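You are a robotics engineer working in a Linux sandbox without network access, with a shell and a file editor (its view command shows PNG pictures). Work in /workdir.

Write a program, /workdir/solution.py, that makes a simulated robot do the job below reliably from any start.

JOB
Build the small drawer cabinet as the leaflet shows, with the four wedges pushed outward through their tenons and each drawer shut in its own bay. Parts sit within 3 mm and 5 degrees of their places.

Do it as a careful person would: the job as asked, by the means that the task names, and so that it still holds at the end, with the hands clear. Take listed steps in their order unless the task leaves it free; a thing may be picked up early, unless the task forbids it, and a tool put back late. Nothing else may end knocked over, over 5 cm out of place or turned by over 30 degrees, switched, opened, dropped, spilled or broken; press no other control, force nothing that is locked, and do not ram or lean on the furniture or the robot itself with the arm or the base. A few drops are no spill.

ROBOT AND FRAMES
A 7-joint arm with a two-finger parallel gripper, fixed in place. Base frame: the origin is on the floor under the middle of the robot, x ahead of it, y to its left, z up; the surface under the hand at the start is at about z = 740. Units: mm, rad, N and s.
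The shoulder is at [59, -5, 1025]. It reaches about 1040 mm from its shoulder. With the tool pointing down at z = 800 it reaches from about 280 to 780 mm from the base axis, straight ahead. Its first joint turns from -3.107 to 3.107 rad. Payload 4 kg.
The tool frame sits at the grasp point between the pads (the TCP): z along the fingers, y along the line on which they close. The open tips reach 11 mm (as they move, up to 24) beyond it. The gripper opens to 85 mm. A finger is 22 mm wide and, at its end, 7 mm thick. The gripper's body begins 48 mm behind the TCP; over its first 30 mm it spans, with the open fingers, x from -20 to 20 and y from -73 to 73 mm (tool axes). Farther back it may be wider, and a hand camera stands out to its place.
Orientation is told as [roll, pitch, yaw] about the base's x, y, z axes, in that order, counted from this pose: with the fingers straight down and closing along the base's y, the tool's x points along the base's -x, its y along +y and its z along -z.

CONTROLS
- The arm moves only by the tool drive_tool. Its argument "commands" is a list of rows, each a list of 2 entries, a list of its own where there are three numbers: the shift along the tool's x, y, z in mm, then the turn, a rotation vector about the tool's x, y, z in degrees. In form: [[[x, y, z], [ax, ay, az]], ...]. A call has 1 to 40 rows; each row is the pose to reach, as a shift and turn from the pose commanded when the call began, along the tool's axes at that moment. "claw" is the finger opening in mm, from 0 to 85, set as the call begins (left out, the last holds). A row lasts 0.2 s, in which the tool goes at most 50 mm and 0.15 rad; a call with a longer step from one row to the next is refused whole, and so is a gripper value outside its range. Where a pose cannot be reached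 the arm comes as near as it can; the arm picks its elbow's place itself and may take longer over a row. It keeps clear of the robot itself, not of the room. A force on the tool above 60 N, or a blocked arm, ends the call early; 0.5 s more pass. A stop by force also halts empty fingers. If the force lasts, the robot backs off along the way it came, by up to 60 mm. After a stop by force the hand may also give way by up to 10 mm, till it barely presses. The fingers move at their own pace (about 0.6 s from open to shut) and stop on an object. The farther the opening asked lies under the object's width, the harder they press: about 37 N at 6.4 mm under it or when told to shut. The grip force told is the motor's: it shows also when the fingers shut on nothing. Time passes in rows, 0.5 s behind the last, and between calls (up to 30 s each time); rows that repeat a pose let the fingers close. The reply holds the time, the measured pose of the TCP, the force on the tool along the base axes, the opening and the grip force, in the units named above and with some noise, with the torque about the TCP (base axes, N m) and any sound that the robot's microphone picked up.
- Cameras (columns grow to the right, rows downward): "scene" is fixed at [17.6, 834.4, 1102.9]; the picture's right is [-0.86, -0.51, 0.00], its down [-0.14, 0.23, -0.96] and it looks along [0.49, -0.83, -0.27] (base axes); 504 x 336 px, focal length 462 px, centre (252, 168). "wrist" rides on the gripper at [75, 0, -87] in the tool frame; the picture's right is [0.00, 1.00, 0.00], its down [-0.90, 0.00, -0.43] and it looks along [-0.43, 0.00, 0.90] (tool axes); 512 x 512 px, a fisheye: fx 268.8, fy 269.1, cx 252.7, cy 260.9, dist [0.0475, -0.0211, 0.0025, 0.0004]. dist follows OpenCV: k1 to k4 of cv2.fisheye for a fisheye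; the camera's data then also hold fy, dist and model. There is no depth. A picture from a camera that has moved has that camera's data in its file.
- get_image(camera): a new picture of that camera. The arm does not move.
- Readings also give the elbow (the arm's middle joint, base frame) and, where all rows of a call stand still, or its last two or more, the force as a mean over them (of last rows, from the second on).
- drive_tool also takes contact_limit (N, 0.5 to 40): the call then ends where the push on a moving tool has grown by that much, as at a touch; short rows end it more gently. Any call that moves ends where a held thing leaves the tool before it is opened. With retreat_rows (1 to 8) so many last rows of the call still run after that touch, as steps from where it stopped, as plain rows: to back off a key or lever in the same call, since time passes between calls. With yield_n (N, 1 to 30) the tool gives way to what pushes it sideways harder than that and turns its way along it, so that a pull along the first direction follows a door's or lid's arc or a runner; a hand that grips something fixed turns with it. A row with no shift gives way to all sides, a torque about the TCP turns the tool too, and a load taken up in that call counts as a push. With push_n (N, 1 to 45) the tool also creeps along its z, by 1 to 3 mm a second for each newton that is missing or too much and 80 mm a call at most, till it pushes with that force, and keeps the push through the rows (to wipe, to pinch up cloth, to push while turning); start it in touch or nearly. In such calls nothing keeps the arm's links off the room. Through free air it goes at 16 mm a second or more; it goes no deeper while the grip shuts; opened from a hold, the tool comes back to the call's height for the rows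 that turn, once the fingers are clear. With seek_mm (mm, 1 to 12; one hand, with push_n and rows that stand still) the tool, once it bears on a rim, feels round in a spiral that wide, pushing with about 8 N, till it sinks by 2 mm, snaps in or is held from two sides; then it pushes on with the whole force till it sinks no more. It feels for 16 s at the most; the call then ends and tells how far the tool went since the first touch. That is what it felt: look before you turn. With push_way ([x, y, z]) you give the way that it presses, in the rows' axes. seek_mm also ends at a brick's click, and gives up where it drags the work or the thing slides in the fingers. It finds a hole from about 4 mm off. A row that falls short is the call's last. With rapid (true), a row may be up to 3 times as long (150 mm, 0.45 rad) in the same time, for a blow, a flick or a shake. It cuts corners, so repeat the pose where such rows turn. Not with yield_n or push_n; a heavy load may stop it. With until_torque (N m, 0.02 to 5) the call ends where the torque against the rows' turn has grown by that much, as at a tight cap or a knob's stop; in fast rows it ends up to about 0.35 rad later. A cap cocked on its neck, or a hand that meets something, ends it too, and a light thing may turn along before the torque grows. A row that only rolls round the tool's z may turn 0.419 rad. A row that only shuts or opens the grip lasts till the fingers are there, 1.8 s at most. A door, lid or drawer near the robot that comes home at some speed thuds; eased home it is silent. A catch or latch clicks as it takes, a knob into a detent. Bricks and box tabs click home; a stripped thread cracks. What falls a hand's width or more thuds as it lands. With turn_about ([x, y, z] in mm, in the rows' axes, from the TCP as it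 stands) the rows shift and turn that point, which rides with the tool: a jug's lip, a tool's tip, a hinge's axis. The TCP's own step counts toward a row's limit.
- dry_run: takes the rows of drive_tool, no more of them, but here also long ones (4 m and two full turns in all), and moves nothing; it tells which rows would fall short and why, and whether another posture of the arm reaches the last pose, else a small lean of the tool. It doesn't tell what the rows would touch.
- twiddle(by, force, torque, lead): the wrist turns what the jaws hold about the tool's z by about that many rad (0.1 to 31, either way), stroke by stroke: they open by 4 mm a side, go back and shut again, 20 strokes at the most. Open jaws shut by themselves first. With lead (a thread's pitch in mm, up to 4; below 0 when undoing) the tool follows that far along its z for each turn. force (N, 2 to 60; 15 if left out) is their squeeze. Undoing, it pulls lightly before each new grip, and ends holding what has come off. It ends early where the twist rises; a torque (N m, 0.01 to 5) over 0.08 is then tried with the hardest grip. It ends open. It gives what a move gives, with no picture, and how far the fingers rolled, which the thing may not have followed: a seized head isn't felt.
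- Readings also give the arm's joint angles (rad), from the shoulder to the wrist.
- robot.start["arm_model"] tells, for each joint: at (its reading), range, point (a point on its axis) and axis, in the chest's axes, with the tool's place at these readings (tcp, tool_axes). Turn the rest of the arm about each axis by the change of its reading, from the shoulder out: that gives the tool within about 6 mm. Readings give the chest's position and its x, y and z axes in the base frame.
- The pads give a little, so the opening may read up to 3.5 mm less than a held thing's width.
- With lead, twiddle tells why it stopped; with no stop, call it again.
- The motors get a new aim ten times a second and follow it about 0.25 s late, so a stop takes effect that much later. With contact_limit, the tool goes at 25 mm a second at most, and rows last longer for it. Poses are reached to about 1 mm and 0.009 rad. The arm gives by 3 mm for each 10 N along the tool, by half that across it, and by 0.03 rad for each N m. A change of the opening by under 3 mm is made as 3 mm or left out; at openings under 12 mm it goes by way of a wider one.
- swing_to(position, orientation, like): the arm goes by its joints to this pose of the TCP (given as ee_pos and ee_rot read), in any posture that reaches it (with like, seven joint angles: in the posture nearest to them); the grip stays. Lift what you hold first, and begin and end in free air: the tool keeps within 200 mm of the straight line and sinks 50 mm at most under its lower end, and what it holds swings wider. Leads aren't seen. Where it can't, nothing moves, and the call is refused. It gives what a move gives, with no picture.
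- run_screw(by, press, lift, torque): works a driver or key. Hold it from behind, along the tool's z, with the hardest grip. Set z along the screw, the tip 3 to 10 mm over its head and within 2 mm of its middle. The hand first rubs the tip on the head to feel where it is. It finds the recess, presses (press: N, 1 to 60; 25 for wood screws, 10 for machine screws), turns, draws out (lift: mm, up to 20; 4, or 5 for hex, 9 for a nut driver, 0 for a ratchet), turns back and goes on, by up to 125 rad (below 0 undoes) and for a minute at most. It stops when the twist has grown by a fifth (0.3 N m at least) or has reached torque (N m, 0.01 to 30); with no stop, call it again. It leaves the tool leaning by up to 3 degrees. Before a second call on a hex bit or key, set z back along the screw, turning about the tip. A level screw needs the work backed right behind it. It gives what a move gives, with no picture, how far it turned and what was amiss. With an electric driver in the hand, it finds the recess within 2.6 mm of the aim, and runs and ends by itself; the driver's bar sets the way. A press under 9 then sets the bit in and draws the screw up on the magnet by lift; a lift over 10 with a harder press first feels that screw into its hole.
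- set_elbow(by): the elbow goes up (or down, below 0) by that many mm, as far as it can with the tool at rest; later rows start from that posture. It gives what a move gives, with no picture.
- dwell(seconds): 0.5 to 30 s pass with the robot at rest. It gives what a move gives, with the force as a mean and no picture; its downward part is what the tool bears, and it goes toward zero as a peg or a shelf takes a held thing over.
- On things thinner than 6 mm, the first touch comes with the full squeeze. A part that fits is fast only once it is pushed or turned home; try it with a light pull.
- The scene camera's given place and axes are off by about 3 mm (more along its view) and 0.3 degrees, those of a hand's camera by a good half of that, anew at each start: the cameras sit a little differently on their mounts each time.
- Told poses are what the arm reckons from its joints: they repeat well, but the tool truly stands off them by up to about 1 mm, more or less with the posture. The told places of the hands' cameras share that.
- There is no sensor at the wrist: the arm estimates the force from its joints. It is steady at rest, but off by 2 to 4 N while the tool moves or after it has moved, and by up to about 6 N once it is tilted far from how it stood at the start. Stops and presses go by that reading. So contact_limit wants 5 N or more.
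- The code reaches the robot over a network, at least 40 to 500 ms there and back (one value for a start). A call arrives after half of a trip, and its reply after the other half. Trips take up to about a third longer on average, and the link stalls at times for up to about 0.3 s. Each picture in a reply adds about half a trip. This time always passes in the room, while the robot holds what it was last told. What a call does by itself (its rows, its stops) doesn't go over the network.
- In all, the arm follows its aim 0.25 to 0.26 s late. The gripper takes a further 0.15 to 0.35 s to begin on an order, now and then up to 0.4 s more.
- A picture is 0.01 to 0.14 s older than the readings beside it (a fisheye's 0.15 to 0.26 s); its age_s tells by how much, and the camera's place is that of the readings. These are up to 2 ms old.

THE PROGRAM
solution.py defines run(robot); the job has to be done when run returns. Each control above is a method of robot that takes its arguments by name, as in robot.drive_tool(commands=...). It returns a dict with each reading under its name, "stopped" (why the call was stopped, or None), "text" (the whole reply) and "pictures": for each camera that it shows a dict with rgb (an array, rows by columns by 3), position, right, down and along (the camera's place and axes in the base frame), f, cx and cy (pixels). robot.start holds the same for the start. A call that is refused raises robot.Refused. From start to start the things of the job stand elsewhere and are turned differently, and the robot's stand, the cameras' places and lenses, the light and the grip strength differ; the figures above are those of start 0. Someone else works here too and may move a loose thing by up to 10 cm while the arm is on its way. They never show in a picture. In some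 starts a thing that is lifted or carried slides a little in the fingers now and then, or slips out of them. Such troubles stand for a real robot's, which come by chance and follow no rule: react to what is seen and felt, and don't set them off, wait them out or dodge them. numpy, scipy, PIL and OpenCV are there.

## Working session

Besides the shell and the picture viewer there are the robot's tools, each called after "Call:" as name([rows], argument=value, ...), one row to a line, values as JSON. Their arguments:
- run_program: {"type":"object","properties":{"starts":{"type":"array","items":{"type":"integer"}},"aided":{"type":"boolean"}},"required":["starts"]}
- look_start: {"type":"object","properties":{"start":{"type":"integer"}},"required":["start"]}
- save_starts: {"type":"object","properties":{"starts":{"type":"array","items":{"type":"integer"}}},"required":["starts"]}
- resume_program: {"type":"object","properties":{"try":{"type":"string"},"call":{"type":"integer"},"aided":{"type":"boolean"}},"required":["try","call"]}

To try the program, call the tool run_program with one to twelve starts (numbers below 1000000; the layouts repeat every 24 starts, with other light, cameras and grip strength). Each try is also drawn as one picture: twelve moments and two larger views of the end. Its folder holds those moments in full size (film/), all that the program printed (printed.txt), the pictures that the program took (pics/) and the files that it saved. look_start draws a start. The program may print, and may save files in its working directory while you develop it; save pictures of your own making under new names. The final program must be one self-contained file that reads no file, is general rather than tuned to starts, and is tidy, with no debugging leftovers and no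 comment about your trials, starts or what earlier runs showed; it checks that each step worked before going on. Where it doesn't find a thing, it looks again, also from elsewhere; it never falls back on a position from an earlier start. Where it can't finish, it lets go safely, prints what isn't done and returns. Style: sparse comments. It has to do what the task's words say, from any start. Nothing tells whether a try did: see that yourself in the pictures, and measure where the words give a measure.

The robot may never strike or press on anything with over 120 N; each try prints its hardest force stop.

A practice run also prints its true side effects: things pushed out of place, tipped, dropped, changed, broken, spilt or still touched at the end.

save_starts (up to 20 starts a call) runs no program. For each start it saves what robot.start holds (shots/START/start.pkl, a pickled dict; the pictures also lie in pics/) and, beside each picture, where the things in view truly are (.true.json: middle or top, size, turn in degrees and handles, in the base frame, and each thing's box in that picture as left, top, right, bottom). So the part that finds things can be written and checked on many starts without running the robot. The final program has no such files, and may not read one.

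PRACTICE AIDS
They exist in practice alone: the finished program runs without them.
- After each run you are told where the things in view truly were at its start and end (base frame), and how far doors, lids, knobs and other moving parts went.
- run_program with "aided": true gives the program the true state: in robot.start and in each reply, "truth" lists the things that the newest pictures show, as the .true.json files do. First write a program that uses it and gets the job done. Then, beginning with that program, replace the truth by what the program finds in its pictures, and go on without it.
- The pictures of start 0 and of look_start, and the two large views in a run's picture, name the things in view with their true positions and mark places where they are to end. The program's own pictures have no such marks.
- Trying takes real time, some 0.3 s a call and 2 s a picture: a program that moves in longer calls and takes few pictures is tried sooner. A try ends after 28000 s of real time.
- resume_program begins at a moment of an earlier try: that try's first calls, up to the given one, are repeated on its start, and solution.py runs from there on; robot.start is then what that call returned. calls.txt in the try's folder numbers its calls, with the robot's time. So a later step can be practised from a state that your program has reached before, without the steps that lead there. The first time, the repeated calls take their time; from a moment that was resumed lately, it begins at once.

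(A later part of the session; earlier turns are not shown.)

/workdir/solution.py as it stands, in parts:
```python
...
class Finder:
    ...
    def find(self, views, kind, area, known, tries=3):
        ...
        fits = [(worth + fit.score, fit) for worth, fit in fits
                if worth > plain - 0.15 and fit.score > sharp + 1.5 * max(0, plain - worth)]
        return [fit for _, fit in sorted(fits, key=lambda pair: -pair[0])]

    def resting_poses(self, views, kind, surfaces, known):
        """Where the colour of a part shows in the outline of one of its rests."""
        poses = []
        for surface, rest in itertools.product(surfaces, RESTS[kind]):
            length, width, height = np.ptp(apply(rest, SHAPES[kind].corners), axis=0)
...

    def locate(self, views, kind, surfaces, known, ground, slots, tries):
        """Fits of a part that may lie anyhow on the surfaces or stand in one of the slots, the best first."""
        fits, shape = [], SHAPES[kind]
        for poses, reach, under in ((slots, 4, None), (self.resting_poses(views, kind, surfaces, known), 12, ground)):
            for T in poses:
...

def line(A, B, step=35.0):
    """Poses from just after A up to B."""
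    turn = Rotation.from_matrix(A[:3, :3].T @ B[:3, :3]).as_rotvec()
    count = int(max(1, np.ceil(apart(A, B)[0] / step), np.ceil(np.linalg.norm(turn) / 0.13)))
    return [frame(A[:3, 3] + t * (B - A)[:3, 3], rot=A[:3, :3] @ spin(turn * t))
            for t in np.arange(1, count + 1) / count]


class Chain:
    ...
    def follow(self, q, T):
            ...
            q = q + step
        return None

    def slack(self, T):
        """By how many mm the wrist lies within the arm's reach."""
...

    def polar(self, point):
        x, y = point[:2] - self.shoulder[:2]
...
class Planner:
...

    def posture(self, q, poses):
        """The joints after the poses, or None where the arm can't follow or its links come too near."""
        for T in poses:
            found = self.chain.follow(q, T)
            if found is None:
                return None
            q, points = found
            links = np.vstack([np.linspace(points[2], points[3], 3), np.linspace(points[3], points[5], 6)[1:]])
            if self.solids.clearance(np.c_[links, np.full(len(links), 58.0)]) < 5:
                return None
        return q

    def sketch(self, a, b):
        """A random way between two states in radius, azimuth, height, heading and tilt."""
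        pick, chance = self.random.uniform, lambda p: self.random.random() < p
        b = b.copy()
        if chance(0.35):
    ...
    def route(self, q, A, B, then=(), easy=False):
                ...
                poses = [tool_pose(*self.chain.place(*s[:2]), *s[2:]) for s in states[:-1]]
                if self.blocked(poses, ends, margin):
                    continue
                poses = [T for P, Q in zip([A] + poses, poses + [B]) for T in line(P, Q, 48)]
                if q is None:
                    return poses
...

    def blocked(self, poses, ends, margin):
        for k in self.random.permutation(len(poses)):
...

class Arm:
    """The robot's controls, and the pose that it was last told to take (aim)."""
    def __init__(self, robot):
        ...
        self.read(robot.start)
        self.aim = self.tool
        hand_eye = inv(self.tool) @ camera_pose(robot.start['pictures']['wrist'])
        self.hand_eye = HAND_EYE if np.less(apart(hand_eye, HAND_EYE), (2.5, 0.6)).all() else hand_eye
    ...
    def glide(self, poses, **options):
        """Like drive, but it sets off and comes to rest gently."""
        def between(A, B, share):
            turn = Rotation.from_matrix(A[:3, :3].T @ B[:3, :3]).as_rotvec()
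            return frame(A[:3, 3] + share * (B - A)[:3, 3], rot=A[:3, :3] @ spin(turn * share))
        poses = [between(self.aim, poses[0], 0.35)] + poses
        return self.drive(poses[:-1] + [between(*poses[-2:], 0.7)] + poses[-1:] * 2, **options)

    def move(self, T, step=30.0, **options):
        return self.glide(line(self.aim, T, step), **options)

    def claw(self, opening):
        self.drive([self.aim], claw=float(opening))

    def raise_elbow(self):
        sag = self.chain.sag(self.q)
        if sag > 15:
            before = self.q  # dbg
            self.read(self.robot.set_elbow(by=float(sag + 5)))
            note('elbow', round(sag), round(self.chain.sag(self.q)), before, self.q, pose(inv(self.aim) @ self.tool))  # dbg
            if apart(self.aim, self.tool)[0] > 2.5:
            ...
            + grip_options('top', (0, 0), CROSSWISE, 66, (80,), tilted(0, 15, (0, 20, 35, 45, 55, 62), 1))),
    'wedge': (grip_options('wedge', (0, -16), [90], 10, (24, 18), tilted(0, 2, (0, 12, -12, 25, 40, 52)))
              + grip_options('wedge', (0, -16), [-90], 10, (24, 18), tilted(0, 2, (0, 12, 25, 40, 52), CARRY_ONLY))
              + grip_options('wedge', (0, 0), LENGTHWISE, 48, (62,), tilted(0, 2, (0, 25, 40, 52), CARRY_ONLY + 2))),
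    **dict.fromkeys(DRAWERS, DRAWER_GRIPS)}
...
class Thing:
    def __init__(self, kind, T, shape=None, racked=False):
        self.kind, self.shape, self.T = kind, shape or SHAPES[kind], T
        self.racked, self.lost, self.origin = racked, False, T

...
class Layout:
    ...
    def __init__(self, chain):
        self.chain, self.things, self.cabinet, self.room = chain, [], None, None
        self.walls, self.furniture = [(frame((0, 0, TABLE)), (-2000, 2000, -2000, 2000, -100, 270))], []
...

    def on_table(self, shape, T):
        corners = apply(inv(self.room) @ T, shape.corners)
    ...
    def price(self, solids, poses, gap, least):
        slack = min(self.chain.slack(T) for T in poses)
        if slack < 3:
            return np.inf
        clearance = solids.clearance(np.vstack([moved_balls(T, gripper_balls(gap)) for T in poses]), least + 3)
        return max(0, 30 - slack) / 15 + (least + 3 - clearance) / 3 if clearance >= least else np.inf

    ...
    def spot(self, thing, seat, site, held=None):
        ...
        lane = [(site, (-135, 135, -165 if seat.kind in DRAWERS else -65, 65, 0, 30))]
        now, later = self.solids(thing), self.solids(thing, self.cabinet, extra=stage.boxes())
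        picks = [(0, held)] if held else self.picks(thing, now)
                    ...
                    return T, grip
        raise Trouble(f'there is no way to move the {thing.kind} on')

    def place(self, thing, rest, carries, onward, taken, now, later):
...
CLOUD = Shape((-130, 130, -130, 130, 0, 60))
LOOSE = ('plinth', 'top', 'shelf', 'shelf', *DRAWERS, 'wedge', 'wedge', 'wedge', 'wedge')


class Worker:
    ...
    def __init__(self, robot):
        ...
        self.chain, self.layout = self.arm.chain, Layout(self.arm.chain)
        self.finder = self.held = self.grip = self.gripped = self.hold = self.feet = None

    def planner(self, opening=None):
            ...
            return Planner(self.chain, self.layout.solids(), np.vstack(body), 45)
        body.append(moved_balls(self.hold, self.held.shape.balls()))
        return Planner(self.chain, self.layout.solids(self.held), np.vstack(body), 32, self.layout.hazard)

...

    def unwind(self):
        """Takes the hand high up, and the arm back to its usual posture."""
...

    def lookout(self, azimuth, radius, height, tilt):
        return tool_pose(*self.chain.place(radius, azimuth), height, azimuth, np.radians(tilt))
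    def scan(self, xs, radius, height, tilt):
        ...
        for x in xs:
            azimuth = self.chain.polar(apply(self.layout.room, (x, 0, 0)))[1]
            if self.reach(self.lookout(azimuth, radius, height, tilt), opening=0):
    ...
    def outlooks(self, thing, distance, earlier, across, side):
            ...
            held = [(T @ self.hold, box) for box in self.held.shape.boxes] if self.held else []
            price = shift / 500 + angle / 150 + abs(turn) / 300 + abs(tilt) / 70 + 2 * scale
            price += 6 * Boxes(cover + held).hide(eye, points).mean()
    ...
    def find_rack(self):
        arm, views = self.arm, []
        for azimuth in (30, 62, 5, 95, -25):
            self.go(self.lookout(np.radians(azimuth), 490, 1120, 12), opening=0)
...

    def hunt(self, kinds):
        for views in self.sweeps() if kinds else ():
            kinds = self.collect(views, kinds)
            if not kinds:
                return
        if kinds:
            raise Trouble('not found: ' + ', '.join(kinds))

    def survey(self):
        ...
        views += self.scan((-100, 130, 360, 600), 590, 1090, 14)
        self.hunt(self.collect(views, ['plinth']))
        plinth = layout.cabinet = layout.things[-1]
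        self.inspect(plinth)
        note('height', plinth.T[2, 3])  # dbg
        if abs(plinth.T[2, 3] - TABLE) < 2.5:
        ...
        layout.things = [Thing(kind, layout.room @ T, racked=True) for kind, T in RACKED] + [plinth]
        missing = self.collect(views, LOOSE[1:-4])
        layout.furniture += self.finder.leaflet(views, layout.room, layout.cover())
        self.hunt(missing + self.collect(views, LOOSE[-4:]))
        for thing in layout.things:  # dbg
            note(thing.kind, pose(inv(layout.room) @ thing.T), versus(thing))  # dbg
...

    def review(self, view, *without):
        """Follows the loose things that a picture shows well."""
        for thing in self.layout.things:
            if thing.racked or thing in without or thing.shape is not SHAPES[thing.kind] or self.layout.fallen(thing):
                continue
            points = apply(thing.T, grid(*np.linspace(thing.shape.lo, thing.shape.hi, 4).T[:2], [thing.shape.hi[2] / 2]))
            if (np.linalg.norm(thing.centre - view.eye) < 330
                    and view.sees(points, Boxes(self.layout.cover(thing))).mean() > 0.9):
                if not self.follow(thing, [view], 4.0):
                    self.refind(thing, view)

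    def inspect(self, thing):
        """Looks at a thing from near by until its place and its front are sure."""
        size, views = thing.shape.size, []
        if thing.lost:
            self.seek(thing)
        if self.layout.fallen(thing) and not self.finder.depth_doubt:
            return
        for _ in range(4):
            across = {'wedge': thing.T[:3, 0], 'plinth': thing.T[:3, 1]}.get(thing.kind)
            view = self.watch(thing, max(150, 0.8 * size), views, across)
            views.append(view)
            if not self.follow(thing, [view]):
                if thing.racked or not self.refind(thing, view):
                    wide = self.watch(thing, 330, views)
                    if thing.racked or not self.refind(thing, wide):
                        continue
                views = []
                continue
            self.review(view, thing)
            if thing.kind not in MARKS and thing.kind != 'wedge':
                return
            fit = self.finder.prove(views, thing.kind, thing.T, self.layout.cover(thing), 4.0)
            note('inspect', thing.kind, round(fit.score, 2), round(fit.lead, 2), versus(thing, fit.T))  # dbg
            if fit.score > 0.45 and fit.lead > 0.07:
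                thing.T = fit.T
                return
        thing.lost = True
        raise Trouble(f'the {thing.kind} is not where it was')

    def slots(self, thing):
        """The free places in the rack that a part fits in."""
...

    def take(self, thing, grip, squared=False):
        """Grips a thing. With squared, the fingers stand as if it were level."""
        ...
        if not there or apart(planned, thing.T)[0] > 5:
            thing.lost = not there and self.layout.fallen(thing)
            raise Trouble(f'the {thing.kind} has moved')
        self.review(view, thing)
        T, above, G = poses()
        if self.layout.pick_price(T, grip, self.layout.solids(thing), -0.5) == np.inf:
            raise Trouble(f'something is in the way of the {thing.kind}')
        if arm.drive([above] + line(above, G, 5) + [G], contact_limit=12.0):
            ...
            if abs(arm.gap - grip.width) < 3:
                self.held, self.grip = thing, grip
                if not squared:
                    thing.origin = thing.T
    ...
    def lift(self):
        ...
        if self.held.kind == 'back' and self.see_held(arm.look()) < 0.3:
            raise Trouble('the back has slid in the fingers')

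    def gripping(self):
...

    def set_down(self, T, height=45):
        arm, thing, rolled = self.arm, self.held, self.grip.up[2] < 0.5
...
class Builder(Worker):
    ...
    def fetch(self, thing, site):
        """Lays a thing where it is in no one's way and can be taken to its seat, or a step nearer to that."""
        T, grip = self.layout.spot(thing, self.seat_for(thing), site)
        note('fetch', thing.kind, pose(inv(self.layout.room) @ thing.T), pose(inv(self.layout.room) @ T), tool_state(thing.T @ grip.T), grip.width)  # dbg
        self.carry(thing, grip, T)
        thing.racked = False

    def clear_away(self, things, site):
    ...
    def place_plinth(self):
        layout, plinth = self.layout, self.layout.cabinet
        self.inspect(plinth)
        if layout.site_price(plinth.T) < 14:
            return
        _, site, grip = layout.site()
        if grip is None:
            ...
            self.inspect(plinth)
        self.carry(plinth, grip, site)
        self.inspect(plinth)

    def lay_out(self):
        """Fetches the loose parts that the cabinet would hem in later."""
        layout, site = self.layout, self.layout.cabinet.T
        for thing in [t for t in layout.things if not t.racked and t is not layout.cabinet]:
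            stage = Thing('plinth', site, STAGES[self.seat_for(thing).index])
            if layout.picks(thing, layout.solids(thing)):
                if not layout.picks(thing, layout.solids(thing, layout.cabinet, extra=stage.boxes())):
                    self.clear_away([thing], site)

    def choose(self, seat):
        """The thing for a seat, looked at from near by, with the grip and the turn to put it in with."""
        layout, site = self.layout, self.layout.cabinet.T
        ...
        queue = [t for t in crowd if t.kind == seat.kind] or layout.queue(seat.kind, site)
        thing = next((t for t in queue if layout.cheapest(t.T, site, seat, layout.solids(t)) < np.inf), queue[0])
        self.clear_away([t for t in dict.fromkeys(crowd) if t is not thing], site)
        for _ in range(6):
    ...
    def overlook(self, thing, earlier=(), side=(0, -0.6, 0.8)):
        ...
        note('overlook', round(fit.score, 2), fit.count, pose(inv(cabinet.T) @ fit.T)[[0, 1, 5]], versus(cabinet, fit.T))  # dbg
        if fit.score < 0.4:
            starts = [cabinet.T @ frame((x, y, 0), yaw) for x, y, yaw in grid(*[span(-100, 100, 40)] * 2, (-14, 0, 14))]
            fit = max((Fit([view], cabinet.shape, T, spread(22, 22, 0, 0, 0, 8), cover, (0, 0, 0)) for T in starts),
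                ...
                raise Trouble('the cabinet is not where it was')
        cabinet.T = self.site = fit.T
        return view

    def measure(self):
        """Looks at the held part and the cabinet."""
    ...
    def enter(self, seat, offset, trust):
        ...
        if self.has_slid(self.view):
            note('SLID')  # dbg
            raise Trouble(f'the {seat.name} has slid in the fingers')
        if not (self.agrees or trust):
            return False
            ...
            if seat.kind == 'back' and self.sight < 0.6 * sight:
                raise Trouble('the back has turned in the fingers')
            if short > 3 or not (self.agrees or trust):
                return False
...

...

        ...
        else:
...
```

```bash
cd /workdir && cat > tmp/e1.py <<'E'
from ed import *
# ---- arm
sub('d', '''def line(A, B, step=35.0):
    """Poses from just after A up to B."""
    turn = Rotation.from_matrix(A[:3, :3].T @ B[:3, :3]).as_rotvec()
    count = int(max(1, np.ceil(apart(A, B)[0] / step), np.ceil(np.linalg.norm(turn) / 0.13)))
    return [frame(A[:3, 3] + t * (B - A)[:3, 3], rot=A[:3, :3] @ spin(turn * t))
            for t in np.arange(1, count + 1) / count]
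''', '''def between(A, B, share):
    turn = Rotation.from_matrix(A[:3, :3].T @ B[:3, :3]).as_rotvec()
    return frame(A[:3, 3] + share * (B - A)[:3, 3], rot=A[:3, :3] @ spin(turn * share))


def line(A, B, step=35.0, turn=7.4):
    """Poses from just after A up to B, in steps of so many mm and degrees at the most."""
    count = int(max(1, *np.ceil(np.divide(apart(A, B), (step, turn)))))
    return [between(A, B, k / count) for k in range(1, count + 1)]


# the robot's own mast and the head on it
MAST = Boxes([(frame(), (-50, -40, 149, 159, 700, 1600)), (frame(), (-70, 40, 75, 285, 1455, 1590))])
''')
between('d', '    def slack(self, T):', '    def polar(self', '''    def wrist(self, T):
        """With the elbow up: the wrist's distance from the shoulder, and the forearm's axes, along and inward."""
        wrist = T[:3, 3] - self.hand * T[:3, 2] - self.shoulder
        d = np.linalg.norm(wrist)
        c = np.clip((d * d + FOREARM ** 2 - UPPER_ARM ** 2) / (2 * d * FOREARM), -1, 1)
        s, out, up = np.sqrt(1 - c * c), wrist / d, unit(Z - wrist * wrist[2] / d ** 2)
        return d, c * out - s * up, -s * out - c * up

    def slack(self, T):
        """By how many mm the wrist lies within the arm's reach."""
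        d, forearm, _ = self.wrist(T)
        return min(d - 250, 728 - d, 200 * (1.97 - np.arccos(np.clip(forearm @ T[:3, 2], -1, 1))))

    def strain(self, T):
        """A price for a wrist that is straight or bent backwards, where its joints spin."""
        _, forearm, inward = self.wrist(T)
        return 6 * max(0, 0.35 - np.arctan2(inward @ T[:3, 2], forearm @ T[:3, 2]))

    def sag(self, q):
        """How far the elbow can rise with the wrist at rest, without coming near the mast."""
        points = self.forward(q)[1]
        axis = unit(points[5] - self.shoulder)
        hub = self.shoulder + axis * (axis @ (points[3] - self.shoulder))
        top = hub + unit(Z - axis * axis[2]) * np.linalg.norm(points[3] - hub)
        near = MAST.distance(np.array([top, points[3]])).min(0)
        return top[2] - points[3, 2] if near[0] > min(70, near[1]) else 0.0

''')
between('d', '    def posture(self, q, poses):', '    def sketch(', '''    def posture(self, q, poses):
        """The joints after the poses, or None where the arm can't follow or its links come too near."""
        def links(points):
            return np.vstack([np.linspace(points[2], points[3], 3), np.linspace(points[3], points[5], 6)[1:]])

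        least = min(63, MAST.distance(links(self.chain.forward(q)[1])).min() - 1)
        for T in poses:
            found = self.chain.follow(q, T)
            if found is None:
                return None
            q, points = found[0], links(found[1])
            if MAST.distance(points).min() < least or self.solids.clearance(np.c_[points, np.full(8, 58.0)]) < 5:
                return None
        return q

''')
sub('d', '''                if self.blocked(poses, ends, margin):
                    continue
                poses = [T for P, Q in zip([A] + poses, poses + [B]) for T in line(P, Q, 48)]
''', '''                if self.blocked(poses, ends, margin, 0.12):
                    continue
                poses = [T for P, Q in zip([A] + poses, poses + [B]) for T in line(P, Q, 48)]
                if self.blocked(self.close_passes([A] + poses), ends, 4, 0.04):
                    continue
''')
between('d', '    def blocked(self', 'class Arm:', '''    def close_passes(self, poses):
        """More poses in those steps in which a thin thing could be skipped."""
        gaps = [self.clearance(T) for T in poses]
        return [T for P, Q, a, b in zip(poses, poses[1:], gaps, gaps[1:]) if a + b < apart(P, Q) @ np.array([1, 2.5])
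                for T in line(P, Q, 6, 2)[:-1]]

    def blocked(self, poses, ends, margin, growth):
        """Whether a pose comes too near. From the ends on, the gap has to grow to the margin."""
        for k in self.random.permutation(len(poses)):
            T = poses[k]
            need = min(margin, *(gap + growth * (np.linalg.norm(T[:3, 3] - p) + 40 * np.abs(T[:3, :3] - R).max())
                                 for p, R, gap in ends))
            if self.chain.slack(T) < 0 or self.clearance(T, margin) < need:
                return True
        return False


''')
sub('d', '''        def between(A, B, share):
            turn = Rotation.from_matrix(A[:3, :3].T @ B[:3, :3]).as_rotvec()
            return frame(A[:3, 3] + share * (B - A)[:3, 3], rot=A[:3, :3] @ spin(turn * share))
        poses = [between''', '''        poses = [between''')
sub('d', '''        if sag > 15:
            before = self.q  # dbg
            self.read(self.robot.set_elbow(by=float(sag + 5)))
''', '''        if sag > 15 and self.reply is not self.raised:
            before = self.q  # dbg
            self.read(self.robot.set_elbow(by=float(min(sag + 5, 400))))
            self.raised = self.reply
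''')
sub('d', "self.aim = self.tool\n        hand_eye", "self.aim, self.raised = self.tool, None\n        hand_eye")

# ---- planning
sub('e', "self.racked, self.lost, self.origin = racked, False, T", "self.racked, self.origin, self.unsure, self.lost = racked, T, False, False")
sub('e', "self.chain, self.things, self.cabinet, self.room = chain, [], None, None", "self.chain, self.things, self.cabinet, self.room, self.barred = chain, [], None, None, []")
sub('e', '''        if slack < 3:
            return np.inf
''', '''        barred = sum(any(np.less(apart(T, B), (25, 6)).all() for T in poses[:2])
                     for B in self.barred if np.abs(B - poses[0]).max() < 200)
        if slack < 3 or barred > 1:
            return np.inf
''')
sub('e', "        return max(0, 30 - slack) / 15 + (least + 3 - clearance) / 3 if clearance >= least else np.inf",
 """        price = max(0, 30 - slack) / 15 + (least + 3 - clearance) / 3 + self.chain.strain(poses[0]) / 2 + 8 * barred
        return price if clearance >= least else np.inf""")
sub('e', "tilted(0, 2, (0, 12, 25, 40, 52), CARRY_ONLY))", "tilted(0, 2, (0, 12, 25, 33, 40, 52), CARRY_ONLY))")
sub('e', "tilted(0, 2, (0, 25, 40, 52), CARRY_ONLY + 2))", "tilted(0, 2, (0, 25, 40, 52, 62), CARRY_ONLY + 2))")
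sub('e', "tilted(0, 2, (0, 12, -12, 25, 40, 52))", "tilted(0, 2, (0, 12, -12, 25, 33, 40, 52))")
sub('e', '''    def on_table(self''', '''    def later(self, thing, site, seat):
        """The solids round a thing when its turn comes, with some room to spare round the cabinet."""
        stage = [(site, np.add(box, (-6, 6, -6, 6, 0, 0))) for box in STAGES[seat.index].boxes]
        return self.solids(thing, self.cabinet, extra=stage)

    def on_table(self''')
sub('e', "now, later = self.solids(thing), self.solids(thing, self.cabinet, extra=stage.boxes())", "now, later = self.solids(thing), self.later(thing, site, seat)")

# ---- finding
sub('c', "if worth > plain - 0.15 and fit.score > sharp + 1.5 * max(0, plain - worth)]", "if fit.score > sharp + 1.4 * max(0, plain - worth)]")
sub('c', '''    def resting_poses(self, views, kind, surfaces, known):
        """Where the colour of a part shows in the outline of one of its rests."""
        poses = []
        for surface, rest in itertools.product(surfaces, RESTS[kind]):''', '''    def resting_poses(self, views, kind, places, known):
        """Where the colour of a part shows in the outline of a rest. A place is a surface and a rest."""
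        poses = []
        for surface, rest in places:''')
sub('c', "def locate(self, views, kind, surfaces, known, ground, slots, tries):", "def locate(self, views, kind, places, known, ground, slots, tries):")
sub('c', "Fits of a part that may lie anyhow on the surfaces or stand in one of the slots, the best first.", "Fits of a part that may rest in one of the places or stand in one of the slots, the best first.")
sub('c', "self.resting_poses(views, kind, surfaces, known), 12", "self.resting_poses(views, kind, places, known), 12")

# ---- handling
sub('f', "self.gripped = self.hold = self.feet = None", "self.gripped = self.hold = self.feet = None\n        self.droop = 0.0")
sub('f', '''        body.append(moved_balls(self.hold, self.held.shape.balls()))
''', '''        for droop in {0, self.droop / 2, self.droop}:
            body.append(moved_balls(self.hold @ frame(-droop * self.grip.up), self.held.shape.balls()))
''')
between('f', '    def unwind(self):', '    def lookout(', '''    def unwind(self, goal=None):
        """Takes the hand high up, and the arm back to its usual posture, from where a goal is easy to reach."""
        def over(T, radius):
            azimuth, (heading, tilt) = np.clip(self.chain.polar(T[:3, 3])[1], -0.5, 0.9), tool_state(T)[3:]
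            return tool_pose(*self.chain.place(radius, azimuth), 1190 if self.held else 1130, heading, tilt / 3)

        arm = self.arm
        for radius in (440, 520, 370):
            high, planner = over(arm.aim, radius), self.planner()
            poses = planner.route(arm.q, arm.aim, high) or planner.route(None, arm.aim, high)
            if poses and arm.glide(poses):
                usual = high if self.held else self.lookout(self.chain.polar(high[:3, 3])[1], radius, 1130, 0)
                with contextlib.suppress(arm.robot.Refused):
                    return arm.swing(usual if goal is None else over(goal, radius))

    def go(self, T, then=(), opening=None):
        if not self.reach(T, then, opening):
            note('no route', pose(T), self.arm.q)  # dbg
            self.unwind(T)
            if not self.reach(T, then, opening):
                self.layout.barred.append(T)
                raise Trouble('the arm finds no way')

''')
sub('f', "azimuth = self.chain.polar(apply(self.layout.room, (x, 0, 0)))[1]", "azimuth = min(1.25, self.chain.polar(apply(self.layout.room, (x, 0, 0)))[1])")
sub('f', "for azimuth in (30, 62, 5, 95, -25):", "for azimuth in (30, 62, 5, 72, -25):")
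sub('f', "price = shift / 500 + angle / 150 + abs(turn) / 300 + abs(tilt) / 70 + 2 * scale", "price = shift / 500 + angle / 150 + abs(turn) / 300 + abs(tilt) / 70 + 2 * scale + self.chain.strain(T)")
sub('f', '''    def hunt(self, kinds):
        for views in self.sweeps() if kinds else ():
            kinds = self.collect(views, kinds)
            if not kinds:
                return
        if kinds:
            raise Trouble('not found: ' + ', '.join(kinds))
''', '''    def hunt(self, views, kinds):
        for views in itertools.chain([views], self.sweeps()):
            kinds = self.collect(views, kinds)
            if not kinds:
                return
        raise Trouble('not found: ' + ', '.join(kinds))
''')
sub('f', "self.hunt(self.collect(views, ['plinth']))", "self.hunt(views, ['plinth'])")
sub('f', '''        missing = self.collect(views, LOOSE[1:-4])
        layout.furniture += self.finder.leaflet(views, layout.room, layout.cover())
        self.hunt(missing + self.collect(views, LOOSE[-4:]))
''', '''        self.hunt(views, ['top', 'shelf', 'shelf', *DRAWERS])
        layout.furniture += self.finder.leaflet(views, layout.room, layout.cover())
        self.hunt(views, ['wedge'] * 4)
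        for wedge in layout.things[-4:]:
            wedge.unsure = True
''')
sub('f', "LOOSE = ('plinth', 'top', 'shelf', 'shelf', *DRAWERS, 'wedge', 'wedge', 'wedge', 'wedge')\n", "")
between('f', '    def review(self', '    def slots(', '''    def review(self, view, *without):
        """Follows the loose things that a picture shows well."""
        for thing in self.layout.things:
            if thing.racked or thing in without or thing.shape is not SHAPES[thing.kind] or self.layout.fallen(thing):
                continue
            points = apply(thing.T, grid(*np.linspace(thing.shape.lo, thing.shape.hi, 4).T[:2], [thing.shape.hi[2] / 2]))
            if (np.linalg.norm(thing.centre - view.eye) < 330
                    and view.sees(points, Boxes(self.layout.cover(thing))).mean() > 0.9):
                thing.unsure = not self.follow(thing, [view], 4.0)
                if thing.unsure:
                    self.refind(thing, view)

    def confirm(self, thing):
        """Looks at an upright thing from near by. Tells whether its place and its front are sure."""
        views = []
        for _ in range(3):
            across = {'wedge': thing.T[:3, 0], 'plinth': thing.T[:3, 1]}.get(thing.kind)
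            view = self.watch(thing, max(150, 0.8 * thing.shape.size), views, across)
            views.append(view)
            if not self.follow(thing, [view]):
                if not thing.racked and (self.refind(thing, view) or self.refind(thing, self.watch(thing, 330, views))):
                    views = []
                elif len(views) > 1:
                    return False
                continue
            self.review(view, thing)
            if thing.kind not in MARKS and thing.kind != 'wedge':
                return True
            fit = self.finder.prove(views, thing.kind, thing.T, self.layout.cover(thing), 4.0)
            note('inspect', thing.kind, round(fit.score, 2), round(fit.lead, 2), versus(thing, fit.T))  # dbg
            if fit.score > 0.45 and fit.lead > 0.07:
                thing.T = fit.T
                return True
        return False

    def inspect(self, thing):
        """Makes sure where a thing lies, and looks for it if it is not where it was."""
        if not thing.lost and not self.layout.fallen(thing) and not self.confirm(thing):
            note('TROUBLE (gone)', thing.kind)  # dbg
            thing.lost = not self.seek(thing, upright=True)
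        if thing.lost and not self.seek(thing):
            raise Failure(f'the {thing.kind} is nowhere to be seen')
        thing.unsure = thing.lost = False

    def update(self):
        """Looks at the things that are in doubt."""
        for _ in self.layout.things:
            for thing in sorted((t for t in self.layout.things if t.unsure or t.lost), key=lambda t: not t.lost)[:1]:
                self.inspect(thing)

''')
sub('f', '''        self.inspect(plinth)
        note('height\'''', '''        if not self.confirm(plinth):
            raise Trouble('the plinth does not show clearly')
        note('height\'''')
between('f', '    def locate(self', '    def take(', '''    def locate(self, thing, views, point, reach, tries, upright, passed=()):
        layout, count = self.layout, 1 if upright else None
        slots = [T for T in self.slots(thing) if np.linalg.norm((T[:3, 3] - point)[:2]) < reach]
        places = itertools.product(layout.surfaces(thing, point, reach)[:count], RESTS[thing.kind][:count])
        return self.finder.locate(views, thing.kind, places, layout.cover(thing) + list(passed), layout.solids(thing),
                                  slots, 0 if upright else tries)

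    def examine(self, thing, upright):
        """Measures a part from two or more sides. Tells whether it is there."""
        size, views = thing.shape.size, []
        axes = [thing.T[:3, k] for k in np.argsort(thing.shape.hi - thing.shape.lo) if abs(thing.T[2, k]) < 0.7]
        for side in (axes[0], -axes[0], axes[-1], -axes[-1]):
            views.append(self.watch(thing, max(150, 0.9 * size), views, side=Z + 0.6 * side))
            if len(views) > 1:
                fits = self.locate(thing, views, thing.centre, size / 2 + 45, 40, upright)
                note('examine', [(round(float(f.merit), 2), round(float(f.score), 2), round(float(f.colour), 1), pose(f.T).round().tolist()) for f in fits[:2]], fits and versus(thing, fits[0].T))  # dbg
                if not fits or fits[0].merit < 0.45:
                    return False
                best, thing.T = fits[0], fits[0].T
                rival = max((fit.merit for fit in fits if apart(fit.T, best.T)[1] > 45
                             and (thing.kind != 'divider' or lean_of(fit.T, best.T[2, :3]) > 45)), default=0)
                if best.score > 0.5 and best.merit > rival + 0.08:
                    break
        thing.racked = best.ground is None and lean_of(best.T) < 10
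        return best.score > 0.4

    def seek(self, thing, upright=False):
        """Looks for a part, first near where it was. Unless upright, it may lie anyhow and on top of other things."""
        layout, passed, was = self.layout, [], thing.T
        last = frame((*thing.centre[:2], layout.room[2, 3]))

        def nearby():
            views = []
            for _ in range(2 if upright else 3):
                views.append(self.watch(thing, 300, views, side=None if views else Z))
                yield views

        thing.T, thing.shape, thing.racked = last, CLOUD, False
        try:
            for views, reach in itertools.chain(((v, 240) for v in nearby()), ((v, 1200) for v in self.sweeps())):
                thing.shape = SHAPES[thing.kind]
                for fit in self.locate(thing, views, last[:3, 3], reach, 10, upright, passed)[:1]:
                    thing.T = fit.T
                    if fit.merit > 0.42:
                        if self.examine(thing, upright):
                            was = thing.T
                            return True
                        passed += [(fit.T, box) for box in thing.shape.boxes]
                thing.T, thing.shape = last, CLOUD
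        finally:
            thing.T, thing.shape = was, SHAPES[thing.kind]
        return False

''')
sub('f', '''            thing.lost = not there and self.layout.fallen(thing)
            raise Trouble(f'the {thing.kind} has moved')
        self.review(view, thing)
''', '''            thing.lost = not there and self.layout.fallen(thing)
            raise Trouble(f'the {thing.kind} has moved')
        self.review(view, thing)
        if any(other.unsure for other in self.layout.things):
            raise Trouble('something has been moved')
''')
sub('f', "self.held, self.grip = thing, grip\n", "self.held, self.grip, self.droop = thing, grip, 0.0\n")
sub('f', '''            raise Trouble('the back has slid in the fingers')
''', '''            self.droop = 15.0
            raise Trouble('the back has slid in the fingers')
''')
between('f', '    def set_down(self', None, '''    def set_down(self, T):
        """Sets the held thing down, unless it meets something on the way there. Tells whether it did."""
        arm, thing, rolled = self.arm, self.held, self.grip.up[2] < 0.5
        height = (80 if thing.kind == 'back' else 45) + self.droop
        self.go(shifted(T, Z * height) @ inv(self.hold), [T @ inv(self.hold)])
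        self.check_grip()
        view = arm.look()
        if not rolled:
            self.see_held(view)
        thing.T = view.tool @ self.hold
        self.review(view, thing)
        high, low = arm.aim, shifted(T, -Z * 0.7) @ inv(self.hold)
        arm.move(shifted(low, Z * (height - 20)), 15)
        arm.drive(line(arm.aim, low, 4) + [low], contact_limit=12.0)
        self.check_grip()
        early = (arm.tool - low)[2, 3] > (8 if thing.kind in EDGE_ON else 5) + self.droop
        if early and apart(T, thing.origin)[0] > 1:
            note('TROUBLE (early)', arm.tool[2, 3] - low[2, 3])  # dbg
            arm.move(high, 12)
            for other in self.layout.crowd(moved_balls(T, thing.shape.balls()), 110, thing, self.layout.cabinet):
                other.unsure = True
            return False
        self.let_go((hand_at(T, self.grip, self.grip.away) - T @ self.grip.T)[:3, 3])
        thing.T, thing.lost = T, rolled or early or self.droop > 0
        return True

    def carry(self, thing, grip, T):
        self.take(thing, grip)
        self.lift()
        if not self.set_down(T):
            self.set_down(thing.origin)
            raise Trouble(f'something lies where the {thing.kind} was to go')
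        thing.racked = False
''')

# ---- job
sub('g', '''        self.carry(thing, grip, T)
        thing.racked = False
''', '''        self.carry(thing, grip, T)
''')
sub('g', '''        layout, plinth = self.layout, self.layout.cabinet
        self.inspect(plinth)
        if layout.site_price(plinth.T) < 14:
''', '''        layout, plinth = self.layout, self.layout.cabinet
        self.update()
        self.inspect(plinth)
        if not layout.fallen(plinth) and layout.site_price(plinth.T) < 14:
''')
sub('g', '''        self.carry(plinth, grip, site)
        self.inspect(plinth)
''', '''        self.carry(plinth, grip, site)
        self.inspect(plinth)
        if layout.fallen(plinth):
            raise Trouble('the plinth does not lie flat')
''')
between('g', '    def lay_out(self):', '    def choose(', '''    def lay_out(self):
        """Fetches the loose parts that the cabinet would hem in later."""
        layout, site = self.layout, self.layout.cabinet.T
        self.update()
        for thing in [t for t in layout.things if not t.racked and t is not layout.cabinet]:
            seat = self.seat_for(thing)
            if seat is not self.seat and not layout.picks(thing, layout.later(thing, site, seat)):
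                if layout.spot(thing, seat, site):
                    self.clear_away([thing], site)

''')
sub('g', '''        T, grip = self.layout.spot(thing, self.seat_for(thing), site)
''', '''        spot = self.layout.spot(thing, self.seat_for(thing), site)
        if not spot:
            raise Trouble(f'there is no way to move the {thing.kind} on')
        T, grip = spot
''')
sub('e', "        raise Trouble(f'there is no way to move the {thing.kind} on')\n", "        return None\n")
sub('g', '''        thing = next((t for t in queue if layout.cheapest(t.T, site, seat, layout.solids(t)) < np.inf), queue[0])
''', '''        thing = min(queue, key=lambda t: (layout.cheapest(t.T, site, seat, layout.solids(t)) == np.inf,
                                          not layout.picks(t, layout.solids(t))))
''')
sub('g', '''        if fit.score < 0.4:
            starts''', '''        if fit.score < (0.31 if np.less(apart(cabinet.T, fit.T), (2.5, 0.8)).all() else 0.4):
            starts''')
sub('g', '''        cabinet.T = self.site = fit.T
        return view
''', '''        cabinet.T = self.site = fit.T
        self.review(view, thing, self.held, cabinet)
        return view
''')
sub('g', '''            note('SLID')  # dbg
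''', '''            note('SLID')  # dbg
            self.droop = 15.0
''')
sub('g', '''                raise Trouble('the back has turned in the fingers')
''', '''                self.droop = 15.0
                raise Trouble('the back has turned in the fingers')
''')
sub('g', '''        return short < (9 if seat.kind in EDGE_ON else 3) and (self.agrees or trust)
''', '''        if seat.kind == 'divider' and short > 11:
            self.droop = short + 8
            raise Trouble(f'the {seat.name} hangs too low in the fingers')
        return short < (9 if seat.kind in EDGE_ON else 3) and (self.agrees or trust)
''')
sub('g', '''                if self.gripping():
                    self.back_out(seat)
                raise
''', '''                if self.gripping():
                    self.back_out(seat)
                    self.arm.move(shifted(self.arm.aim, Z * self.droop), 12)
                raise
''')
sub('g', "way = {'shelf': (0, -14, 44), **dict.fromkeys(DRAWERS, (0, -40, 30))}.get(seat.kind, Z * max(self.grip.away[2], 45))",
 "ways = {'shelf': (0, -14, 44), 'back': (0, 0, 72), **dict.fromkeys(DRAWERS, (0, -40, 30))}\n        way = ways.get(seat.kind, Z * max(self.grip.away[2], 45))")
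sub('g', '''        if seat.index not in self.fitted:
            thing, grip, turn''', '''        if seat.index not in self.fitted:
            self.lay_out()
            thing, grip, turn''')
between('g', '    def put_back(self):', '    def insist(', '''    def put_back(self):
        """Gets the held part out of the hand, onto the table or into the rack."""
        thing, layout = self.held, self.layout
        thing.T = self.arm.tool @ self.hold
        spot = thing.kind in ('divider', 'wedge', *PUSHED) and layout.spot(thing, self.seat_for(thing), layout.cabinet.T, self.grip)
        if not (spot and self.set_down(spot[0])):
            self.set_down(thing.origin)
        thing.racked = self.in_rack(thing, thing.T)

    def recover(self):
        """After a step that failed: gets the hand empty, and finds out where things are."""
        if self.gripping():
            self.put_back()
        elif self.held:
            self.held.T, self.held.lost = self.arm.tool @ self.hold, True
            self.unwind()
            self.held = None
        thing = self.plan and self.plan.thing
        if thing and thing.lost:
            self.inspect(thing)
            self.fitted.pop(self.seat.index, None)
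            if thing.racked and not self.in_rack(thing, thing.T):
                self.fitted[self.seat.index], thing.racked = self.plan, False
        self.update()
        if self.layout.cabinet.shape is not SHAPES['plinth'] or not self.layout.fallen(self.layout.cabinet):
            self.overlook(self.layout.cabinet)

''')
sub('g', "        self.insist(self.lay_out)\n", "")
E
./r tmp/e1.py && ./mk.sh && python3 -m pyflakes solution.py 2>/dev/null | head; python3 -c "import ast;ast.parse(open('/workdir/solution.py').read())"; grep -n "lost\|unsure" src/*.py | cut -c1-170
```

```text
2362 lines
src/e_plan.py:160:        self.racked, self.origin, self.unsure, self.lost = racked, T, False, False
src/f_hand.py:178:            wedge.unsure = True
src/f_hand.py:212:                thing.unsure = not self.follow(thing, [view], 4.0)
src/f_hand.py:213:                if thing.unsure:
src/f_hand.py:241:        if not thing.lost and not self.layout.fallen(thing) and not self.confirm(thing):
src/f_hand.py:243:            thing.lost = not self.seek(thing, upright=True)
src/f_hand.py:244:        if thing.lost and not self.seek(thing):
src/f_hand.py:246:        thing.unsure = thing.lost = False
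src/f_hand.py:251:            for thing in sorted((t for t in self.layout.things if t.unsure or t.lost), key=lambda t: not t.lost)[:1]:
src/f_hand.py:323:            thing.lost = not there and self.layout.fallen(thing)
src/f_hand.py:326:        if any(other.unsure for other in self.layout.things):
src/f_hand.py:344:        thing.lost = True
src/f_hand.py:430:                other.unsure = True
src/f_hand.py:433:        thing.T, thing.lost = T, rolled or early or self.droop > 0
src/g_job.py:267:            thing.lost = True
src/g_job.py:336:            self.held.T, self.held.lost = self.arm.tool @ self.hold, True
src/g_job.py:340:        if thing and thing.lost:
```

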